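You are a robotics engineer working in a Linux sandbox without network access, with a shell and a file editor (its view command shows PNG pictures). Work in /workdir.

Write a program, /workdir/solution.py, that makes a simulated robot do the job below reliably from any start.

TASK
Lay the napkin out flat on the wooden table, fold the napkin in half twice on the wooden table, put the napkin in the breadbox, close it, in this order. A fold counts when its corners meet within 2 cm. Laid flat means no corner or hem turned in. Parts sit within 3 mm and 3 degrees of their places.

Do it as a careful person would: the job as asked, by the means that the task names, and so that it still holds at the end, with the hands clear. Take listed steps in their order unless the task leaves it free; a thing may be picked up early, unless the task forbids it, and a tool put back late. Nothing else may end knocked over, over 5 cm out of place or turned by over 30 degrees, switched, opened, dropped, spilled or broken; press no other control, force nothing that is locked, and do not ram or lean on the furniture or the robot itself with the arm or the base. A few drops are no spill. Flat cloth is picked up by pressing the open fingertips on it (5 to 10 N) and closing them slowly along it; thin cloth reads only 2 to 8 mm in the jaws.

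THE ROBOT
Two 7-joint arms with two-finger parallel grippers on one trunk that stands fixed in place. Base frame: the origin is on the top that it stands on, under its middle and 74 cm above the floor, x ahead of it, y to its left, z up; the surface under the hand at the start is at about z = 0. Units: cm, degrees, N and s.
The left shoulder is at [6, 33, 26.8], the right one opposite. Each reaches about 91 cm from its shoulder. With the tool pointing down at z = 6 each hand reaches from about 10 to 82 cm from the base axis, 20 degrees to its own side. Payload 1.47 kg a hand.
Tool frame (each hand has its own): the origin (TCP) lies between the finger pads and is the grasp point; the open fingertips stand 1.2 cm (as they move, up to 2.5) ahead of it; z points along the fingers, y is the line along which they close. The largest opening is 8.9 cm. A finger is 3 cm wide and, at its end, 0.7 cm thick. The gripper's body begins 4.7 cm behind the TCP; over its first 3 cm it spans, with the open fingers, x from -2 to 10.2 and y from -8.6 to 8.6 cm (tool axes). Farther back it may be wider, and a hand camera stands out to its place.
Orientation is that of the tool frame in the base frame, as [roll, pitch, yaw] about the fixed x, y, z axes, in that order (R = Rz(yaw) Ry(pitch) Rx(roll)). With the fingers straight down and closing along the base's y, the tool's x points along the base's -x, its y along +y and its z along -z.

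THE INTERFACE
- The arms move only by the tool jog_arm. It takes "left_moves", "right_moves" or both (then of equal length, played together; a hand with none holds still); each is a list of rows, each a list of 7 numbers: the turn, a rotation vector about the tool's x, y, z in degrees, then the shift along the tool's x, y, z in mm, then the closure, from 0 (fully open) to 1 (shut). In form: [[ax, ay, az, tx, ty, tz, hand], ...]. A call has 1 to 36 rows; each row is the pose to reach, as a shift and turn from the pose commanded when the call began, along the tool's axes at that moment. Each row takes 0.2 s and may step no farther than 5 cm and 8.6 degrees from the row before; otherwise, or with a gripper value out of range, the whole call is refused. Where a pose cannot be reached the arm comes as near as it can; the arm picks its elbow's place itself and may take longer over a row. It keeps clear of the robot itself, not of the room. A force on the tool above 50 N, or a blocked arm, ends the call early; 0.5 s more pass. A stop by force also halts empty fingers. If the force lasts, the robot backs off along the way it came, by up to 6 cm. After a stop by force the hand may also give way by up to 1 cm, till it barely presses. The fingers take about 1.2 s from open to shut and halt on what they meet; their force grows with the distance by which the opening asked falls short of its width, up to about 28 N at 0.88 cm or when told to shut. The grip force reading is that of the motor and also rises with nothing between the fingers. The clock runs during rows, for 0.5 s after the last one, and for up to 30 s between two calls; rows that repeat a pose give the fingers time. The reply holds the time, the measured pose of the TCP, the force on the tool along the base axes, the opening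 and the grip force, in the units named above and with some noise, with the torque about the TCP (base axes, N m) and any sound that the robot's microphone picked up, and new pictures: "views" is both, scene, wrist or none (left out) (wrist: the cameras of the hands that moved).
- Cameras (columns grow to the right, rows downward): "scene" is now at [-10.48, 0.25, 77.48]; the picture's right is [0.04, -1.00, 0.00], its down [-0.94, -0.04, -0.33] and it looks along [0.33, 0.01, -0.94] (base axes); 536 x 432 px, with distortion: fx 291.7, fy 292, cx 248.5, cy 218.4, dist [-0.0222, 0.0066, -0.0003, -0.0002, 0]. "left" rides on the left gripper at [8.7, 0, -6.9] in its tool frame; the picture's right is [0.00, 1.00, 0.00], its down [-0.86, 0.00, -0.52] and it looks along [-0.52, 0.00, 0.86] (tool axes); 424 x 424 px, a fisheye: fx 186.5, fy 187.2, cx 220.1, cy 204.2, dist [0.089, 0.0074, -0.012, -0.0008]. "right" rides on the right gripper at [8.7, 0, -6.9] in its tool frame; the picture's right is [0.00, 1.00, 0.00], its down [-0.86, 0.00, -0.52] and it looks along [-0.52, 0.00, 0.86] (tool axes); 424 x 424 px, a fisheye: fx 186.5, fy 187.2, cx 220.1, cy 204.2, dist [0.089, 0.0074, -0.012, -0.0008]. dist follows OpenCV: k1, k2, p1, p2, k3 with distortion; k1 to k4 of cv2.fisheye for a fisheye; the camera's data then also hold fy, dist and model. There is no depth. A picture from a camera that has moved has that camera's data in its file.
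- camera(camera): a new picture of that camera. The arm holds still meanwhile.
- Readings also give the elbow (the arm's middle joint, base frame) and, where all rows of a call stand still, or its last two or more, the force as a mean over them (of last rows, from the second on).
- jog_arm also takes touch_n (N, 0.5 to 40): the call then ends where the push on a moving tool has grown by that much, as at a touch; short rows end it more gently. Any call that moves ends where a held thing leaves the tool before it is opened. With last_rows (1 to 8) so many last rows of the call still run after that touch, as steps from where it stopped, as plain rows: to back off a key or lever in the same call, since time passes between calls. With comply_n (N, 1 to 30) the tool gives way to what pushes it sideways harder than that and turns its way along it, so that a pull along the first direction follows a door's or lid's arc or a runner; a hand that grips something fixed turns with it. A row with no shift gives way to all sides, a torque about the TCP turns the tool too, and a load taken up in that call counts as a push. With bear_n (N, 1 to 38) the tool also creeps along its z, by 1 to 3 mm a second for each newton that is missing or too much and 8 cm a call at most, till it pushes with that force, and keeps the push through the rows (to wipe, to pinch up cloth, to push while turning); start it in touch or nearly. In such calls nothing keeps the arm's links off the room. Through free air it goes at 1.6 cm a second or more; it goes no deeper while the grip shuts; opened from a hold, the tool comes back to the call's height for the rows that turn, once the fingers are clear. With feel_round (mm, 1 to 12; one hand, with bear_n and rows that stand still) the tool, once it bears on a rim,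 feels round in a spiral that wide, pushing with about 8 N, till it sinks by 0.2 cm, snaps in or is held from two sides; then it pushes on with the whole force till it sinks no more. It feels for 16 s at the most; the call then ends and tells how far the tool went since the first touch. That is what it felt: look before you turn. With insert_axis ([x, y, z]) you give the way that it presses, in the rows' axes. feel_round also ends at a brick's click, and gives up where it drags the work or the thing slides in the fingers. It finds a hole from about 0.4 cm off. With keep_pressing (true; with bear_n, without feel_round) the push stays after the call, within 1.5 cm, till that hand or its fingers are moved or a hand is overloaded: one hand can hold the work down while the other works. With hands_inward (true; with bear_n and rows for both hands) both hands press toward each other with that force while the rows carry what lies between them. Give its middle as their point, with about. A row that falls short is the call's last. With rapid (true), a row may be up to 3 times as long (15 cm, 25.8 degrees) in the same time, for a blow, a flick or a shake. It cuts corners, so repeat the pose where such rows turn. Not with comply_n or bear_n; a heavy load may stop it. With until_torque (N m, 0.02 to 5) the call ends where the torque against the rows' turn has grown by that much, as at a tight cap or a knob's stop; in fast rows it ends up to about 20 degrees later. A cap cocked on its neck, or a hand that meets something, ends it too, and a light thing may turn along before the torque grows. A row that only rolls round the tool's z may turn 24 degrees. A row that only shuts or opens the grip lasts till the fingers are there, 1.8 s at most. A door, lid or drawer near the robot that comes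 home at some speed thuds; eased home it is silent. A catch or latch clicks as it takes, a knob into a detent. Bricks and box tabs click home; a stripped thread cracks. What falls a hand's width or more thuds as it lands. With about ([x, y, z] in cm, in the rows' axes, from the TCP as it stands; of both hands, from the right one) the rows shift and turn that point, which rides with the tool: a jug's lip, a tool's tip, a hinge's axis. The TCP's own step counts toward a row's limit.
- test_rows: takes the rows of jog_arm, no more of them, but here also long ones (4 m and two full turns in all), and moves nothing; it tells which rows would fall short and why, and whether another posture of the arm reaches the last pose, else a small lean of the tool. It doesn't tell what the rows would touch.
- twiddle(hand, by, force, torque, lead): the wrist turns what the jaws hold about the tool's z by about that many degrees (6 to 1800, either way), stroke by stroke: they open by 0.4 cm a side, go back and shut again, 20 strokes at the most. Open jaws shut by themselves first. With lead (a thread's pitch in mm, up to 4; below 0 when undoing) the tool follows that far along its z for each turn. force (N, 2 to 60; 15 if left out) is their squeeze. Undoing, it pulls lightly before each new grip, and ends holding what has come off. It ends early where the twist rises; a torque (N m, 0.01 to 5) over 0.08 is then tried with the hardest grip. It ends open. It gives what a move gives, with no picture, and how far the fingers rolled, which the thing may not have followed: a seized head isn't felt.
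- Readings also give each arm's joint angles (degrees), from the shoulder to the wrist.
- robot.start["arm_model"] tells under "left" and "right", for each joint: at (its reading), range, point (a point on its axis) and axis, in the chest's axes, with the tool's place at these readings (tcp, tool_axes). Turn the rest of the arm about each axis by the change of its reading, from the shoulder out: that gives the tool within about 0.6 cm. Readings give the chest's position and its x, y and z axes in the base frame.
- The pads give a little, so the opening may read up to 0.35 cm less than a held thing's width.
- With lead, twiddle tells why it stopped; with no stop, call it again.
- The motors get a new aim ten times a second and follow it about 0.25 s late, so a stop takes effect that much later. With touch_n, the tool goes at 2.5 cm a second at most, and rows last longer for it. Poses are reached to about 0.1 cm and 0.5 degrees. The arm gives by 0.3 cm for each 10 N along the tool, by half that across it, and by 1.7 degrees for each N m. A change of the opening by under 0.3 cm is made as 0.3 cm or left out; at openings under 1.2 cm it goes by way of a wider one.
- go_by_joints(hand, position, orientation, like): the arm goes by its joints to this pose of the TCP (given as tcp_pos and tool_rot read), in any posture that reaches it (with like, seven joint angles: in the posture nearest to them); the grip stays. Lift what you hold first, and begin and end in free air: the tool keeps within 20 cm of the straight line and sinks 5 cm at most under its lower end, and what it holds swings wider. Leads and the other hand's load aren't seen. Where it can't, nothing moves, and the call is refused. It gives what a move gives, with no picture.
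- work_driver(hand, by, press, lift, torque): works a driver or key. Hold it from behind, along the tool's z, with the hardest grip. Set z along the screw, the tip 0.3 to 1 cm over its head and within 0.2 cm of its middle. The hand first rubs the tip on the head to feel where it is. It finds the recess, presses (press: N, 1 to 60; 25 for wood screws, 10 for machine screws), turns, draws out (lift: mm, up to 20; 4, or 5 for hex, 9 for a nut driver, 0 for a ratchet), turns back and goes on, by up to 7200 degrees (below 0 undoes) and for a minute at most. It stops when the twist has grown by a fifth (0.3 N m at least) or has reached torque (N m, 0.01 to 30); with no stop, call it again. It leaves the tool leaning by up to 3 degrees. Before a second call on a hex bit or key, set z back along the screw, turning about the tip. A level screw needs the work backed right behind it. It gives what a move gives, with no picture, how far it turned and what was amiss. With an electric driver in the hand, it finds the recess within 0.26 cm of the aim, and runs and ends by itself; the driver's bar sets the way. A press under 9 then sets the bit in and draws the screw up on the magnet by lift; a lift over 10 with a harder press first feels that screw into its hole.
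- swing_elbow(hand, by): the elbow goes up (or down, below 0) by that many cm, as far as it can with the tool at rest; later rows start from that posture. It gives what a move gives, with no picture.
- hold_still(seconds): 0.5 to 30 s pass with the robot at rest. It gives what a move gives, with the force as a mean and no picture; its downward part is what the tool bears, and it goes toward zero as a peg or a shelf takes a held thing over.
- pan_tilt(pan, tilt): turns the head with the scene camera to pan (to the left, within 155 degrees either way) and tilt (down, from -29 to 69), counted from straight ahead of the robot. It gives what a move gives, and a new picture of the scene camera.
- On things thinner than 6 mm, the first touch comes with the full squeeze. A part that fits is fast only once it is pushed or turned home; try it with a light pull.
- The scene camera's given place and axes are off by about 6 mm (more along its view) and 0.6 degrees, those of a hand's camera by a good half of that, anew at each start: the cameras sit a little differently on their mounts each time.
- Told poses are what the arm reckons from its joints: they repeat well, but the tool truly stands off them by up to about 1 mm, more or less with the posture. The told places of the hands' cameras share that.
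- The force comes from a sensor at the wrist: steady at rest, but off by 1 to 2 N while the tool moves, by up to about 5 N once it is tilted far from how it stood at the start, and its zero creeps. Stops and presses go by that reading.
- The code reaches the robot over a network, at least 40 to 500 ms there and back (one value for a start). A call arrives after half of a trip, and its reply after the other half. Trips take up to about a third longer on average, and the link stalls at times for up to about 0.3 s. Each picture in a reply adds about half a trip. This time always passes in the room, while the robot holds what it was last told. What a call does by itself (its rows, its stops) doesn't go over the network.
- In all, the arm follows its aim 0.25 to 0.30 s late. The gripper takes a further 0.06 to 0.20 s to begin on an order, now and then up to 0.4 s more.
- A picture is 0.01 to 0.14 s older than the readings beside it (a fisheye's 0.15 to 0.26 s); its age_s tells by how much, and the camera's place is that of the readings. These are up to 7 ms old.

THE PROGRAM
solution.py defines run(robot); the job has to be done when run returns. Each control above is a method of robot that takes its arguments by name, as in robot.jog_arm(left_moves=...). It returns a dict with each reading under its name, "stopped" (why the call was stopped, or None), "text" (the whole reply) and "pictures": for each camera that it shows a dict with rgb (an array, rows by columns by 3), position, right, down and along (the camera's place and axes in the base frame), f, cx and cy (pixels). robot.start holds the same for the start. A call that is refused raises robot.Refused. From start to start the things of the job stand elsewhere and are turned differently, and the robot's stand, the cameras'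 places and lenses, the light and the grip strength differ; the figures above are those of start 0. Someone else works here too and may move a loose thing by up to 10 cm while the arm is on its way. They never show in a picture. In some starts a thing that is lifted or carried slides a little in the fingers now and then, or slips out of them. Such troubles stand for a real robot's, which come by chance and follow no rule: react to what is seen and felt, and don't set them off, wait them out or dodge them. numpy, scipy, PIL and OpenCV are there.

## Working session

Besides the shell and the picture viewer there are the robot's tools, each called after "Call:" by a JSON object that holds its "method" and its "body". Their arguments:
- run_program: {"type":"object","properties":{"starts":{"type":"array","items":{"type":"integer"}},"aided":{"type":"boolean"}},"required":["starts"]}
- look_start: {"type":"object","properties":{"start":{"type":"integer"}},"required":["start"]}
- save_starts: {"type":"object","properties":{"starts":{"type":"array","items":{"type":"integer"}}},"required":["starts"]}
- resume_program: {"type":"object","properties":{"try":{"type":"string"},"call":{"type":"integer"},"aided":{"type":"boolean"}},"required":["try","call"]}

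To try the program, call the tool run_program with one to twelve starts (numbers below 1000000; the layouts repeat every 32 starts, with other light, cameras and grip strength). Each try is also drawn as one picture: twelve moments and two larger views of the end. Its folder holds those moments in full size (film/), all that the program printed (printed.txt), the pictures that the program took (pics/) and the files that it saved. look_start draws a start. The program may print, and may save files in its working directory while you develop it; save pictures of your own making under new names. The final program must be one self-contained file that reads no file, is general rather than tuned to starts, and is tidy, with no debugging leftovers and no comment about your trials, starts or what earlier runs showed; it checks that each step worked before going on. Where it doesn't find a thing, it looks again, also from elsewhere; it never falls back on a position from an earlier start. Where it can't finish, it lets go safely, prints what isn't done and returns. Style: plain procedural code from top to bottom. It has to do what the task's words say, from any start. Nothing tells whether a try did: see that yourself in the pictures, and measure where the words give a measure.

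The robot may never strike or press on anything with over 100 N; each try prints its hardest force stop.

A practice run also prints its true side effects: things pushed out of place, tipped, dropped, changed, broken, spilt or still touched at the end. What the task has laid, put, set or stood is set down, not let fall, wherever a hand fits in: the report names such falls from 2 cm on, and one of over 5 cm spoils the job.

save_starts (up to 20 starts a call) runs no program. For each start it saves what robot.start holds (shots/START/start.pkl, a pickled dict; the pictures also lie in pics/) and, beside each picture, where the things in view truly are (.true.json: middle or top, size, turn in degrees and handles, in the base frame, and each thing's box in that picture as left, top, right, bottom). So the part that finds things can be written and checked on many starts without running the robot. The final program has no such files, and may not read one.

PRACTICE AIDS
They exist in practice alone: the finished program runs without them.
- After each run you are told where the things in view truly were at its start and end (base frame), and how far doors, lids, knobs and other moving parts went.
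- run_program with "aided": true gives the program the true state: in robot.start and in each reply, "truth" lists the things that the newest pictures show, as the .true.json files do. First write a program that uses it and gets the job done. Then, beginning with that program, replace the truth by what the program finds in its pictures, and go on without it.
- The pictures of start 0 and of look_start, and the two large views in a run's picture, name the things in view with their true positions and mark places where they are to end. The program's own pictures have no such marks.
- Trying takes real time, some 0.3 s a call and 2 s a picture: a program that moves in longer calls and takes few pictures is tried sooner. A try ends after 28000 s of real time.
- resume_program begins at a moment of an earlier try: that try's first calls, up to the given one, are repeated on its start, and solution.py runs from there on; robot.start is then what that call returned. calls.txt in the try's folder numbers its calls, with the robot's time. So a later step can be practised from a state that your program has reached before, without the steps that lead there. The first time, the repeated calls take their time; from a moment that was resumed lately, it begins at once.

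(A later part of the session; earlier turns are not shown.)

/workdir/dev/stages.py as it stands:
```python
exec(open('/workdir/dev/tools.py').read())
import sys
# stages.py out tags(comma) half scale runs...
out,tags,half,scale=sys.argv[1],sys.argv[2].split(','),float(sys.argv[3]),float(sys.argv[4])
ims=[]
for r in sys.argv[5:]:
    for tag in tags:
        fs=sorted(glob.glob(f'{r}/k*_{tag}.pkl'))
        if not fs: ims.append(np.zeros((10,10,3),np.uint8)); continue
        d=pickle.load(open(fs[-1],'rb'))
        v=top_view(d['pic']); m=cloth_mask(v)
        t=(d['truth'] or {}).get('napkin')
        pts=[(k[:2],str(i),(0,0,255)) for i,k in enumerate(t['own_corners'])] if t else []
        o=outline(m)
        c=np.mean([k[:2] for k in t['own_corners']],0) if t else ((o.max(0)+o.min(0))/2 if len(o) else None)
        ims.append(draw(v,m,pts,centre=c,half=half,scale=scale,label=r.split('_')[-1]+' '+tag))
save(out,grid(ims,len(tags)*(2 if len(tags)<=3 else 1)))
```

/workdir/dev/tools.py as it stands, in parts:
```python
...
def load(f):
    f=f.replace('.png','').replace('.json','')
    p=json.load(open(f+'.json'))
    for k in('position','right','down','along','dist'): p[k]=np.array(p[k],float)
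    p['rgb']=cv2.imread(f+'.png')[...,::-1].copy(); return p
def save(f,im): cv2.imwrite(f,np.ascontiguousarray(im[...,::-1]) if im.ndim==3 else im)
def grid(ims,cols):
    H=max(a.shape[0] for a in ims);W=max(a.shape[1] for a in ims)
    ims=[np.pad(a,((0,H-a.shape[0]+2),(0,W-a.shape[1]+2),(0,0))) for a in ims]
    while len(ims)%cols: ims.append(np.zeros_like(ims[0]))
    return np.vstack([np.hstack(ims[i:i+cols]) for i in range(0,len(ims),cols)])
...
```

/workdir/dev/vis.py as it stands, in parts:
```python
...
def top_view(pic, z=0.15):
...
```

```bash
cd /workdir/dev; cat tools.py; cat ../runs/006_start8/log.txt 2>/dev/null | head -60; ls ../runs/006_start8 ../runs/012_start8; cat ../runs/012_start8/log.txt; python stages.py /tmp/a.png heap,laid1,laid2,laid3,flat 28 1.0 ../runs/006_start{0,1,2,3,5,8,17,18}
```

```text
import json,pickle,glob,os
exec(open('/workdir/dev/base.py').read()); exec(open('/workdir/dev/vis.py').read())
def load(f):
    f=f.replace('.png','').replace('.json','')
    p=json.load(open(f+'.json'))
    for k in('position','right','down','along','dist'): p[k]=np.array(p[k],float)
    p['rgb']=cv2.imread(f+'.png')[...,::-1].copy(); return p
def save(f,im): cv2.imwrite(f,np.ascontiguousarray(im[...,::-1]) if im.ndim==3 else im)
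def grid(ims,cols):
    H=max(a.shape[0] for a in ims);W=max(a.shape[1] for a in ims)
    ims=[np.pad(a,((0,H-a.shape[0]+2),(0,W-a.shape[1]+2),(0,0))) for a in ims]
    while len(ims)%cols: ims.append(np.zeros_like(ims[0]))
    return np.vstack([np.hstack(ims[i:i+cols]) for i in range(0,len(ims),cols)])
def draw(view,mask,pts=(),pad=6,scale=2,centre=None,half=None,label=''):
    im=np.clip(view['rgb'],0,255).astype(np.uint8); im[~view['ok']]//=3
    o=outline(mask)
    if centre is None:
        if len(o)==0: return np.zeros((50,50,3),np.uint8)
        centre=(o.max(0)+o.min(0))/2; half=half or (o.max(0)-o.min(0)).max()/2+pad
    a=to_px(np.array(centre)+half).astype(int).clip(0); b=to_px(np.array(centre)-half).astype(int)
    im=cv2.resize(im[a[1]:b[1],a[0]:b[0]],None,fx=scale,fy=scale,interpolation=cv2.INTER_CUBIC)
    f=lambda p:tuple(((to_px(p)-a+0.5)*scale-0.5).round().astype(int).tolist())
    for p in o[::2]: cv2.circle(im,f(p),0,(0,255,0),-1)
    for p,txt,col in pts:
        cv2.circle(im,f(p),4,col,1); cv2.putText(im,txt,tuple(np.add(f(p),(5,-3)).tolist()),0,0.45,col,1)
    cv2.putText(im,label,(3,14),0,0.5,(0,255,255),1)
    return im
     napkin ([[13.1, 63.4, 0.1], [19.9, 69.5, 0.8], [25.3, 55.9, 0.1], [6.4, 52.1, 0.1]], 0.29, 6.6)
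[pinch] call=5 t=13.7 real=-0
     left [ 26.   57.2   2.7 -20.8  -0.   -0.3] force=[-1.2, 0.4, 9.1] grip_width=0.64 joint angles=[-14.1, -3.5, -37.6, 161.1, -6.2, 21.4, -66.7]
[hang] call=8 t=24.5 real=68
     left [40.   8.  51.9 89.9  0.2 -0.2] force=[0.2, 0.3, -0.4] grip_width=0.28 joint angles=[-5.2, 3.0, 44.2, 64.3, -2.3, 113.8, 128.0]
     napkin ([[37.0, 4.1, 8.3], [40.5, 8.7, 18.7], [40.0, 8.5, 49.3], [41.2, 14.7, 23.2]], 0.09, 51.2)
[laid1] call=12 t=35.4 real=109
     napkin ([[35.9, 12.0, 0.1], [40.0, 29.5, 0.1], [40.9, 53.7, 1.9], [42.7, 37.8, 0.1]], 0.33, 3.6)
[pinch] call=15 t=51.1 real=165
     left [ 35.5  14.8   2.6 -83.8   0.1  -0.1] force=[-1.1, 0.4, 5.3] grip_width=0.2 joint angles=[18.1, 2.7, 13.2, 154.4, -1.6, 23.1, -51.0]
[hang] call=17 t=59.1 real=208
     left [39.9  7.9 51.8 89.7 -0.1  0. ] force=[-0.2, 0.1, -0.5] grip_width=0.2 joint angles=[9.3, 1.9, 28.4, 65.3, -1.1, 112.9, 127.0]
     napkin ([[40.0, 10.7, 49.1], [45.1, 4.0, 20.4], [35.0, 6.1, 6.7], [44.0, 5.4, 18.4]], 0.06, 50.1)
[laid2] call=20 t=68.2 real=255
     left [39.8 53.   6.  90.   0.1 -0.1] force=[-0.2, -0.2, -0.3] grip_width=0.2 joint angles=[-14.9, 3.7, -15.4, 144.6, 1.6, 31.8, 58.3]
     right [ 40.1  21.   20.  -90.5  -0.   -0.1] force=[-0.4, 0.0, 0.0] grip_width=8.88 joint angles=[35.7, 39.7, 34.1, 71.4, -21.7, 75.1, 159.6]
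     napkin ([[39.8, 55.9, 3.4], [44.1, 29.1, 2.0], [29.2, 10.6, 0.4], [42.9, 29.4, 0.1]], 0.33, 4.4)
[pinch] call=23 t=80.4 real=306
     right [ 34.2  20.1   2.8 -35.2   0.   -0.5] force=[-0.7, -0.3, 4.6] grip_width=0.24 joint angles=[30.2, 47.8, 39.6, 93.6, -36.7, 51.7, 119.0]
gap 33.315727517195235
[up] call=24 t=84.0 real=333
     left [34.  37.3 36.  90.   0.1 -0.1] force=[0.0, 0.3, -0.2] grip_width=0.2 joint angles=[-9.2, -37.3, 0.3, 127.9, 0.1, 89.5, 81.0]
     right [ 34.1   6.2  35.8 -89.7   0.2   0.5] force=[-0.2, 0.3, -0.2] grip_width=0.2 joint angles=[12.1, 2.0, 43.3, 93.7, -1.5, 85.4, 145.2]
     napkin ([[34.0, 40.2, 33.4], [36.1, 13.0, 15.5], [38.0, 4.7, 24.0], [33.3, 23.1, 5.4]], 0.18, 34.4)
[taut] call=26 t=88.4 real=395
     left [33.9 45.5 36.  90.   0.1 -0. ] force=[-0.1, -1.9, -0.4] grip_width=0.2 joint angles=[-12.5, -33.2, -8.0, 125.0, -4.4, 88.1, 70.9]
     right [ 34.    6.2  35.8 -89.7   0.2   0.4] force=[-0.1, 2.2, -0.3] grip_width=0.2 joint angles=[12.1, 2.1, 43.3, 93.7, -1.5, 85.3, 145.3]
     napkin ([[33.9, 48.4, 33.4], [35.6, 19.0, 19.9], [35.2, 4.7, 22.9], [34.5, 27.0, 8.4]], 0.11, 34.4)
[laid3] call=30 t=102.1 real=506
     left [51.1 44.3  6.  90.  -0.1  0. ] force=[-0.2, 0.0, 0.0] grip_width=0.2 joint angles=[-9.3, 14.6, -4.7, 129.5, 2.1, 35.8, 74.5]
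     right [ 36.   21.   22.  180.1   0.1  -0.3] force=[-0.1, 0.0, -0.2] grip_width=4.0 joint angles=[17.6, 54.4, 76.5, 74.5, -52.2, 88.1, -92.9]
     napkin ([[51.0, 47.1, 3.4], [46.3, 17.8, 0.2], [46.2, 7.1, 0.1], [32.2, 26.2, 0.1]], 0.48, 4.4)
[pinch] call=33 t=109.8 real=566
     right [ 33.6  25.3   2.6 191.6  -0.3  -0.1] force=[0.1, -0.5, 3.9] grip_width=0.2 joint angles=[25.5, 70.9, 66.1, 76.7, -65.1, 72.6, -97.2]
[taut] call=36 t=115.7 real=621
     left [56.1  5.9 37.9 -0.1 -0.7  0.6] force=[-2.0, -0.2, -0.4] grip_width=0.2 joint angles=[16.7, 21.6, 16.6, 64.8, -6.0, 93.5, 31.6]
     right [ 26.8   6.2  37.9 179.8   0.2   0.1] force=[1.7, 0.1, 0.1] grip_width=0.2 joint angles=[-19.8, 39.4, 112.9, 95.8, -36.2, 99.7, -88.0]
     napkin ([[59.2, 6.0, 35.6], [55.5, 5.1, 6.5], [24.2, 7.6, 6.2], [25.3, 6.2, 34.3]], 0.09, 36.5)
[down] call=37 t=120.6 real=664
     left [56.4 41.1  3.  -0.  -0.   0.1] force=[-1.2, -0.2, 0.0] grip_width=0.2 joint angles=[-11.4, 25.2, 2.3, 119.3, -1.4, 35.6, -8.2]
     right [ 27.3  40.9   3.2 180.1  -0.1 -24.7] force=[1.2, 0.3, 0.1] grip_width=0.2 joint angles=[41.2, 78.0, 61.1, 62.3, -68.5, 46.7, -82.0]
     napkin ([[59.4, 41.1, 0.6], [55.5, 11.7, 1.6], [22.1, 12.7, 0.1], [25.9, 41.6, 0.1]], 0.87, 2.1)
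[flat] call=40 t=126.2 real=686
     left [38.  22.9 28.  -0.  -0.1 -0. ] force=[-0.3, -0.1, -0.2] grip_width=3.0 joint angles=[0.5, -28.9, 14.0, 134.7, 7.0, 73.5, 10.8]
     right [ 30.1 -11.   24.8  90.    0.1  -0.1] force=[0.1, 0.0, 0.0] grip_width=3.0 joint angles=[-70.9, 51.9, 129.9, 138.0, -37.4, 83.0, -12.1]
     napkin ([[59.0, 42.4, 0.5], [55.5, 11.7, 1.6], [22.1, 12.7, 0.1], [26.5, 43.2, 0.1]], 0.9, 1.6)
../runs/006_start8:
calls.txt
film
film.png
k002_heap.pkl
k008_hang.pkl
k012_laid1.pkl
k017_hang.pkl
k020_laid2.pkl
k026_two.pkl
k030_laid3.pkl
k036_two.pkl
k040_flat.pkl
log.txt
pics
printed.txt
solution.py

../runs/012_start8:
calls.txt
film
film.png
k004_Ap.pkl
k005_Ap.pkl
k008_Ad.pkl
k009_Ad.pkl
k012_Ar.pkl
k017_Aflat.pkl
k020_Bp.pkl
k021_Bp.pkl
k024_Bm.pkl
k025_Bm.pkl
k027_Bd.pkl
k028_Bd.pkl
k031_Br.pkl
k036_Bflat.pkl
k041_Cp.pkl
k042_Cp.pkl
k044_Cm.pkl
k045_Cm.pkl
k047_Cd.pkl
k048_Cd.pkl
k051_Cr.pkl
k056_Cflat.pkl
k061_Dp.pkl
k062_Dp.pkl
k064_Dd.pkl
k065_Dd.pkl
k069_Dflat.pkl
log.txt
pics
printed.txt
solution.py
[pinch] call=3 t=135.9 real=-0
     right [ 24.3  15.    2.6 -44.8   0.1  -0.4] force=[-1.0, -0.8, 6.6] grip_width=0.2 joint angles=[67.6, 26.1, 1.6, 118.8, -0.9, 34.8, 114.5]
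     left [53.5 13.8  2.6 45.1 -0.4  0.1] force=[1.0, -1.3, 6.0] grip_width=0.24 joint angles=[3.8, 27.3, 18.5, 118.9, -14.5, 35.5, 77.2]
     napkin ([[59.0, 43.3, 0.6], [53.1, 13.4, 2.0], [24.7, 14.5, 0.1], [26.5, 43.2, 0.1]], 0.9, 2.0)
[down] call=9 t=145.8 real=57
     left [ 51.6  38.6   3.  -44.9  -0.3   0.1] force=[-0.3, 0.2, -0.1] grip_width=0.24 joint angles=[-25.0, 18.8, 17.4, 131.1, -10.4, 31.1, -44.4]
     right [22.4 38.4  3.2 45.   0.1 -9.6] force=[-0.1, 0.2, 0.0] grip_width=0.2 joint angles=[71.8, 61.3, 8.5, 58.6, -6.3, 51.2, 33.8]
     napkin ([[55.3, 12.3, 0.7], [51.1, 39.0, 2.4], [22.9, 39.3, 0.8], [23.4, 9.0, 1.0]], 0.88, 2.4)
     napkin ([[55.3, 12.3, 0.7], [53.3, 40.8, 0.1], [23.3, 40.0, 1.3], [23.4, 9.0, 1.0]], 0.89, 1.4)
[ironed] call=14 t=154.7 real=85
     right [22.1 38.9  2.7 45.  -0.1 -9.8] force=[0.3, -0.4, 2.7] grip_width=6.4 joint angles=[72.4, 62.6, 8.3, 57.0, -6.5, 51.3, 34.3]
     left [ 52.   38.9   2.4 -45.   -2.8  -2.8] force=[-0.7, -0.3, 0.6] grip_width=6.4 joint angles=[-16.4, 18.7, 9.0, 132.6, -11.8, 26.2, -42.4]
   stopped: stopped in row 4 (left hand): the arm was blocked (arm near the other arm); the commanded pose is now the measured one
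[Aflat] call=17 t=161.1 real=100
     left [36.9 23.  26.9 -0.2  0.2 -0.1] force=[0.0, 0.2, -0.2] grip_width=8.88 joint angles=[-2.6, -31.3, 16.9, 137.7, 9.1, 72.9, 9.0]
     right [ 30.   -8.1  17.9 -45.1   0.    0.4] force=[-0.2, 0.3, 0.3] grip_width=6.36 joint angles=[47.7, -20.6, -1.4, 145.8, -1.0, 55.0, 92.0]
     napkin ([[55.3, 12.3, 0.7], [54.1, 41.0, 0.1], [21.9, 40.7, 1.4], [23.4, 9.0, 1.0]], 0.9, 1.4)
   rect {45: [54.3, 41.0], 135: [22.1, 40.9], -135: [22.7, 9.2], -45: [55.1, 9.8]}
[pinch] call=19 t=167.1 real=119
     right [ 24.8  11.5   2.6 -44.8  -0.1   0.1] force=[-1.4, -1.4, 8.1] grip_width=0.24 joint angles=[57.1, 22.2, 9.8, 125.5, -7.0, 32.8, 116.9]
     left [53.2 11.8  2.6 45.2 -0.2  0.4] force=[0.9, -1.0, 5.6] grip_width=0.24 joint angles=[2.2, 28.7, 22.5, 117.5, -17.6, 36.6, 81.5]
     napkin ([[54.7, 13.3, 1.0], [54.7, 40.6, 0.1], [22.2, 40.7, 1.4], [24.6, 11.6, 1.2]], 0.88, 2.0)
[mid] call=25 t=173.1 real=158
     left [ 52.4  22.2  11.3 -22.4  -0.    0.2] force=[-0.4, 0.2, -0.3] grip_width=0.24 joint angles=[-19.5, 12.0, 33.3, 124.8, -8.9, 45.3, -2.9]
     right [24.4 22.  11.6 22.4  0.1 -4. ] force=[0.2, 0.3, 0.2] grip_width=0.24 joint angles=[55.3, 26.3, 17.9, 103.4, -8.7, 48.1, 54.3]
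     napkin ([[54.3, 21.4, 9.6], [54.7, 28.4, 0.1], [21.9, 29.5, 1.4], [24.2, 21.9, 10.2]], 0.45, 10.3)
[down] call=28 t=175.7 real=178
     left [ 52.6  26.3   3.2 -45.1  -0.3   0.1] force=[-1.4, -0.6, 2.6] grip_width=0.24 joint angles=[-22.3, 22.3, 29.9, 128.1, -19.8, 33.7, -22.8]
     right [24.  27.4  3.3 44.9 -0.1 -5. ] force=[1.3, 0.1, 0.1] grip_width=0.24 joint angles=[57.5, 43.1, 18.9, 92.1, -16.6, 42.8, 38.0]
     napkin ([[54.1, 24.8, 1.5], [54.5, 28.9, 0.1], [22.0, 29.6, 1.4], [24.0, 27.4, 1.9]], 0.44, 2.0)
     napkin ([[55.1, 26.9, 0.5], [54.5, 28.9, 0.1], [22.0, 29.7, 1.3], [23.3, 29.5, 0.3]], 0.45, 2.1)
[ironed] call=33 t=184.4 real=218
     right [23.7 27.8  2.5 45.1 -0.1 -4.9] force=[0.2, 0.2, 0.3] grip_width=6.4 joint angles=[58.5, 44.5, 18.4, 91.0, -16.8, 42.4, 38.3]
     left [ 52.9  26.7   2.4 -45.   -2.4  -2.8] force=[-0.1, 0.5, 1.1] grip_width=6.36 joint angles=[-19.0, 22.7, 26.7, 128.7, -25.7, 31.2, -17.2]
[Bflat] call=36 t=189.9 real=231
     left [37. 23. 22. -0. -0.  0.] force=[-0.2, 0.0, -0.2] grip_width=8.88 joint angles=[-19.3, -33.5, 32.7, 144.0, 19.0, 66.3, 1.0]
     right [ 29.9  -8.   18.1 -44.8  -0.   -0. ] force=[-0.2, 0.5, 0.4] grip_width=6.4 joint angles=[32.8, -21.3, 12.9, 145.8, 5.7, 55.2, 86.4]
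     napkin ([[54.1, 28.7, 0.1], [54.6, 28.5, 0.1], [21.1, 29.7, 0.6], [21.9, 31.1, 0.1]], 0.48, 1.6)
   rect {45: [54.5, 30.3], 135: [21.9, 31.2], -135: [20.7, 14.8], -45: [54.7, 14.2]}
[pinch] call=40 t=202.1 real=265
     right [  52.5   16.9    2.7 -117.8   -0.4   -0.5] force=[1.5, 1.3, 8.2] grip_width=0.36 joint angles=[48.2, 55.9, -1.9, 66.1, 1.9, 57.5, 163.9]
     left [ 52.3  27.8   2.7 135.   -0.4  -0.3] force=[1.5, 0.6, 6.5] grip_width=0.24 joint angles=[-39.6, 27.6, 45.4, 128.2, -34.4, 36.3, 166.1]
     napkin ([[53.4, 27.6, 0.0], [54.3, 27.5, 0.4], [21.3, 29.6, 0.6], [22.0, 31.0, 0.1]], 0.47, 2.0)
[mid] call=45 t=206.3 real=305
     left [31.  28.6 10.  67.3 13.6  0.1] force=[0.1, -0.2, -0.2] grip_width=0.2 joint angles=[-35.5, -27.0, 45.3, 156.9, 23.3, 59.4, 56.6]
     right [ 30.2  17.2   9.7 -63.5   0.4   0.5] force=[-0.1, 0.9, 0.5] grip_width=0.28 joint angles=[55.0, 25.9, 10.4, 105.2, -5.7, 50.1, 131.5]
     napkin ([[31.1, 27.7, 7.0], [38.1, 16.8, 1.1], [21.3, 29.6, 0.6], [22.0, 31.0, 0.1]], 0.27, 9.1)
[down] call=48 t=208.9 real=327
     left [24.4 28.8  3.7 45.  17.9  0.4] force=[0.3, -2.6, 1.8] grip_width=0.24 joint angles=[-28.0, -22.1, 43.8, 168.8, 25.4, 48.7, 35.9]
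     right [ 23.1  17.2   3.4 -45.   -0.1  -0.2] force=[0.4, 3.1, 1.8] grip_width=0.32 joint angles=[58.1, 28.4, 13.7, 114.3, -10.5, 38.3, 123.5]
     napkin ([[23.8, 27.5, 0.8], [33.3, 22.5, 2.0], [20.0, 29.4, 0.3], [19.7, 30.5, 0.1]], 0.26, 2.8)
     napkin ([[23.9, 26.3, 1.4], [33.6, 22.5, 1.5], [20.0, 29.4, 0.4], [19.7, 30.4, 0.1]], 0.26, 2.4)
[ironed] call=53 t=219.0 real=373
     right [ 22.5  16.8   2.8 -45.    2.8   3. ] force=[0.3, 0.6, 0.9] grip_width=6.4 joint angles=[57.6, 30.4, 14.4, 111.6, -8.1, 42.9, 121.5]
     left [23.9 29.1  3.3 44.8 18.  -0.3] force=[0.1, -0.1, 0.3] grip_width=6.44 joint angles=[47.8, -22.4, -45.1, 170.2, -19.1, 46.1, 67.8]
[Cflat] call=56 t=224.3 real=397
     left [34.  23.  20.   0.3  0.2 -0.1] force=[-0.1, 0.2, -0.1] grip_width=8.88 joint angles=[58.8, -40.4, -34.8, 150.5, -23.8, 66.5, 41.1]
     right [ 30.2  -8.   18.  -44.9  -0.1  -0.1] force=[-0.1, 0.7, 0.5] grip_width=6.4 joint angles=[33.2, -20.9, 12.2, 145.6, 5.3, 54.9, 86.5]
     napkin ([[14.1, 18.5, 1.0], [25.8, 19.3, 0.4], [19.7, 29.1, 0.1], [18.9, 30.2, 0.1]], 0.29, 2.9)
   rect {45: [29.7, 32.3], 135: [16.1, 29.2], -135: [17.6, 9.0], -45: [34.5, 13.2]}
   stopped: stopped in row 12 (left hand): the arm was blocked (upper arm on something outside); the commanded pose is now the measured one
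[pinch] call=60 t=235.9 real=438
     right [ 30.9  15.5   2.7 -89.8  -0.3  -0.3] force=[1.5, 1.3, 6.2] grip_width=0.4 joint angles=[60.6, 30.5, 2.4, 111.1, -2.1, 38.0, 154.0]
     left [26.3 30.1  2.7 90.1 -0.3 -0. ] force=[1.4, -0.8, 5.8] grip_width=0.36 joint angles=[21.1, -27.1, -23.1, 181.4, -24.5, 25.6, 112.7]
     napkin ([[13.6, 20.2, 1.1], [25.8, 19.5, 0.4], [19.8, 29.3, 0.1], [18.9, 30.2, 0.1]], 0.24, 3.5)
   stopped: stopped in row 6 (left hand): the arm was blocked (upper arm on something outside); the commanded pose is now the measured one
[down] call=65 t=238.6 real=478
     left [22.9 30.4  9.4 89.7  1.2 -0.7] force=[0.1, 0.1, -1.1] grip_width=0.32 joint angles=[35.5, -68.7, -38.3, 180.6, -38.4, 69.6, 125.6]
     right [ 26.3  15.2   9.6 -89.9   0.3  -0.2] force=[-0.2, 1.0, 0.5] grip_width=0.36 joint angles=[63.5, 19.5, 3.8, 114.8, -1.4, 45.6, 157.9]
     napkin ([[13.1, 20.7, 1.1], [23.6, 20.8, 2.3], [19.5, 29.7, 0.1], [20.1, 31.5, 0.1]], 0.18, 9.3)
   stopped: stopped in row 2 (left hand): the arm was blocked; the commanded pose is now the measured one
     napkin ([[13.1, 21.0, 1.2], [24.6, 20.6, 0.5], [19.4, 29.7, 0.2], [19.3, 31.7, 0.1]], 0.28, 2.9)
```

View /workdir/start0/pics/000_scene.png

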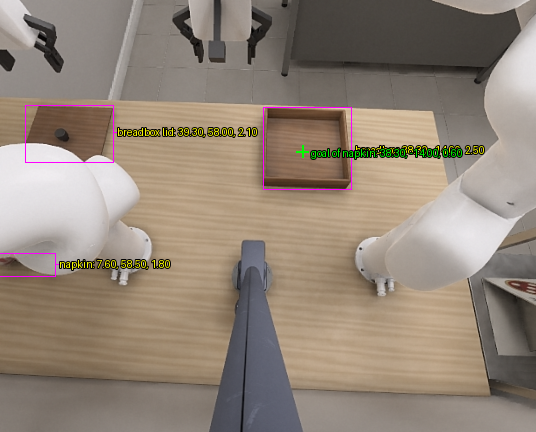

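View /tmp/a.png

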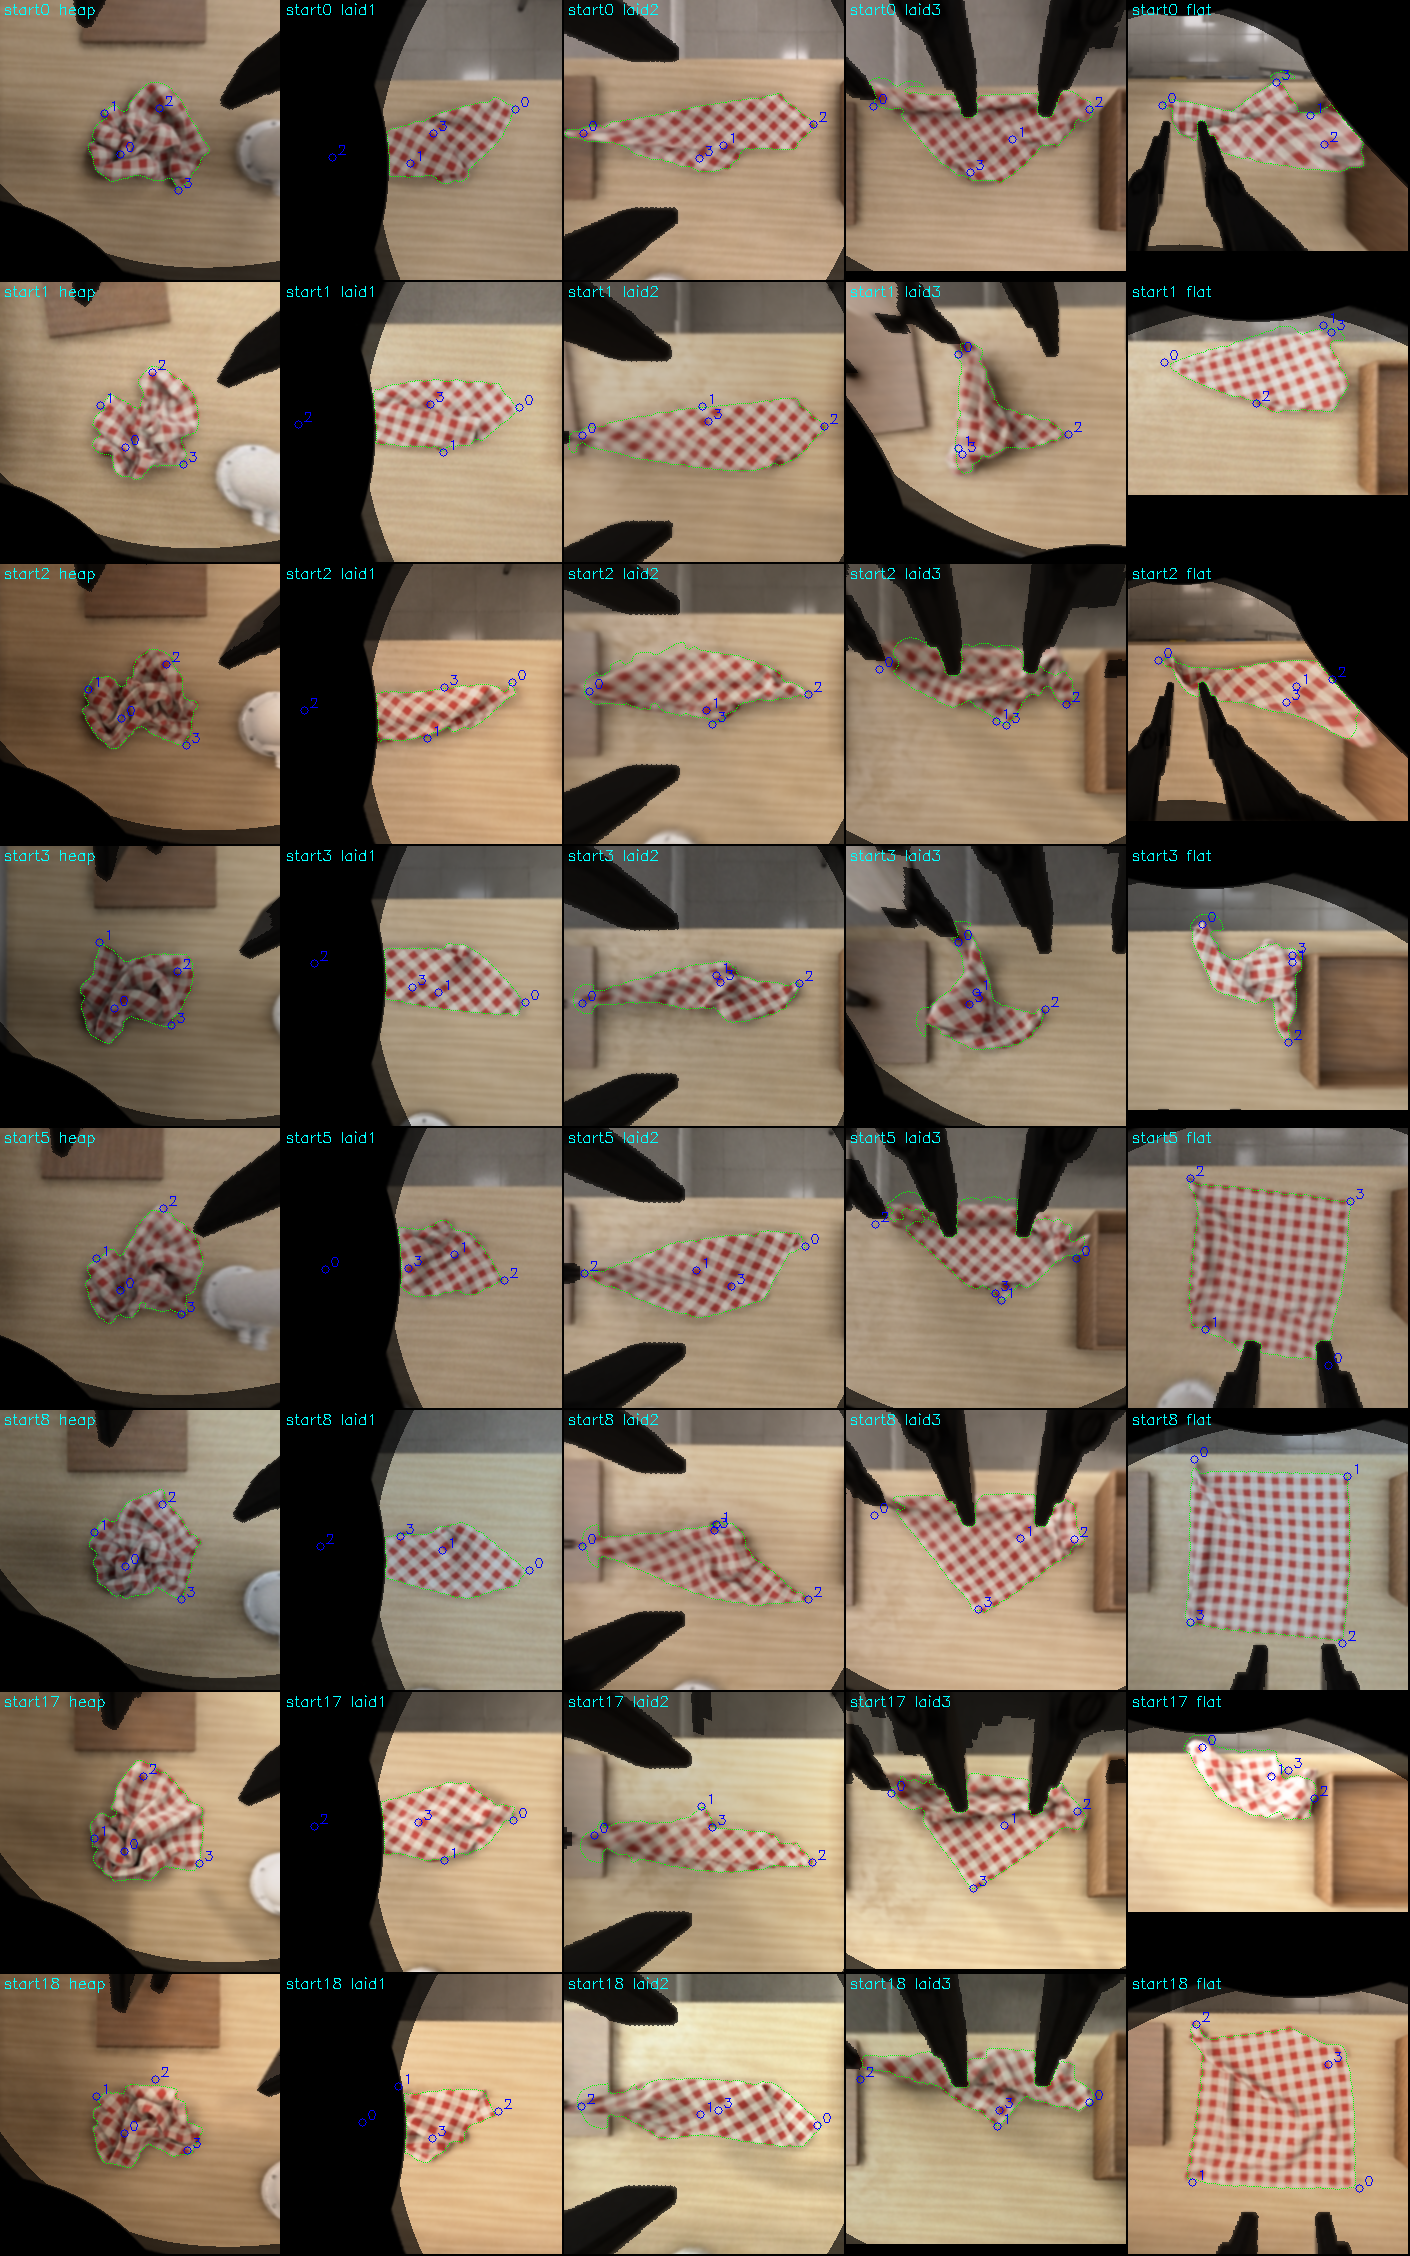

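```bash
cd /workdir/dev; cat > /tmp/v1.py <<'EOF'
exec(open('/workdir/dev/tools.py').read())
ims=[]
for s in (0,28,9):
    for tag in ('zone','box0','lid0','grip','carry','closed'):
        f=sorted(glob.glob(f'/workdir/runs/013_start{s}/k*_{tag}.pkl'))[0]
        d=pickle.load(open(f,'rb')); ims.append(cv2.resize(d['pic']['rgb'],None,fx=0.75,fy=0.75))
save('/tmp/a.png',grid(ims,6))
print(d['truth'])
s=pickle.load(open('/workdir/shots/0/start.pkl','rb'))
print([ (j['range']) for j in s['arm_model']['left']['joints']] if 'joints' in s['arm_model']['left'] else s['arm_model']['left'])
EOF
python /tmp/v1.py; ls ../shots
```

```text
{'napkin': {'name': 'napkin', 'centre': [13.8, 55.3, 1.7], 'corners': [[28.1, 54.9, 1.3], [10.9, 64.9, 0.1], [4.2, 58.6, 0.4], [17.9, 42.6, 1.2]], 'top_z': 5.6, 'own_corners': [[9.7, 58.4, 0.1], [17.1, 64.4, 0.9], [26.8, 53.3, 0.1], [7.8, 44.9, 0.1]], 'lies_open': 0.3}, 'wooden table': {'name': 'wooden table', 'top': [20.3, 11.0, 0.0], 'size': [142.0, 78.0], 'yaw': -90.0}, 'breadbox inside': {'name': 'breadbox inside', 'top': [43.4, -19.0, 0.6], 'size': [22.4, 22.4], 'yaw': 90.0}, 'breadbox lid': {'name': 'breadbox lid', 'centre': [43.7, -19.0, 6.8], 'size': [24.0, 24.0, 4.2], 'yaw': 90.0, 'tilt': 2, 'foot_top_z': [4.4, 9.2]}, 'breadbox': {'name': 'breadbox', 'centre': [43.4, -19.0, 2.5], 'size': [24.0, 24.0, 5.0], 'yaw': 90.0, 'tilt': 0, 'foot_top_z': [0.0, 5.0]}}
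{'at': [-50.02, -37.44, 20.42, 128.93, 12.22, 86.8, 145.72], 'range': [[-175.0, 175.0], [-116.0, 118.0], [-175.0, 175.0], [-3.0, 181.0], [-175.0, 175.0], [-95.0, 178.0], [-175.0, 175.0]], 'point': [[6.0, 33.0, 0.0], [6.0, 33.0, 0.0], [-5.45, 19.35, 23.27], [-1.53, 21.17, 26.26], [28.01, 39.29, 31.91], [28.01, 39.29, 31.91], [34.29, 43.57, 22.22]], 'axis': [[0.0, 0.0, -1.0], [-0.7662, 0.6425, 0.0], [0.3906, 0.4658, -0.794], [-0.5401, 0.8144, 0.2121], [-0.8254, -0.5619, 0.0556], [-0.5627, 0.8267, 0.0008], [0.0002, -0.0008, 1.0]], 'slides': [False, False, False, False, False, False, False], 'tcp': [34.29, 43.58, 7.24], 'tool_axes': [[-1.0, 0.0007, 0.0002], [0.0007, 1.0, 0.0008], [-0.0002, 0.0008, -1.0]]}
0
1
10
11
12
13
14
15
16
17
18
19
2
20
21
22
23
24
25
26
27
28
29
3
30
31
4
5
6
7
8
9
```

View /tmp/a.png

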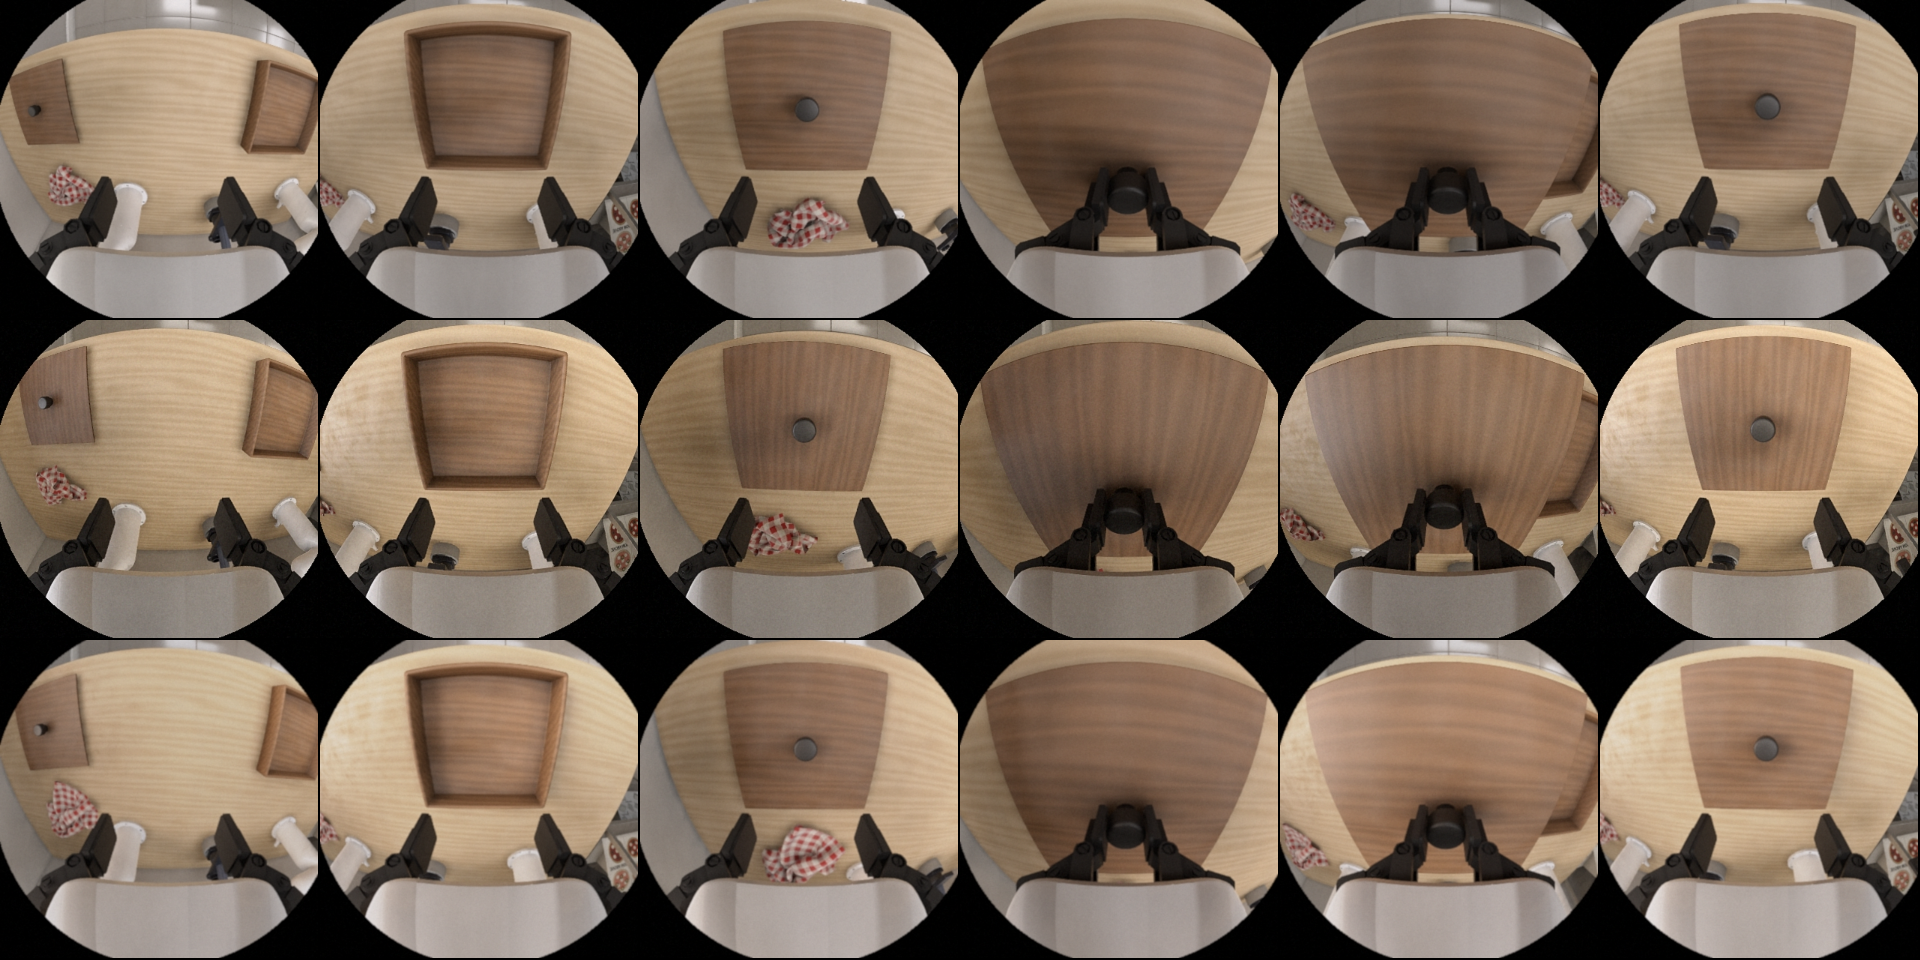

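```bash
cd /workdir/dev; cat > /tmp/v2.py <<'EOF'
exec(open('/workdir/dev/tools.py').read())
ims=[]
for s in (0,28,9,13):
    f=sorted(glob.glob(f'/workdir/runs/013_start{s}/k*_zone.pkl'))[0]
    d=pickle.load(open(f,'rb')); v=top_view(d['pic'],1.2)
    g=lambda a,lo,hi: np.repeat((np.clip((a-lo)/(hi-lo),0,1)*255*v['ok']).astype(np.uint8)[...,None],3,2)
    for a in (np.clip(v['rgb'],0,255).astype(np.uint8),g(v['red'],-0.2,0.4),g(v['yellow'],-0.4,0.2),g(v['light'],-1.2,0.3)):
        ims.append(cv2.resize(a[:400],None,fx=0.6,fy=0.6,interpolation=cv2.INTER_AREA))
save('/tmp/a.png',grid(ims,4))
EOF
python /tmp/v2.py
```

```text
(no output)
```

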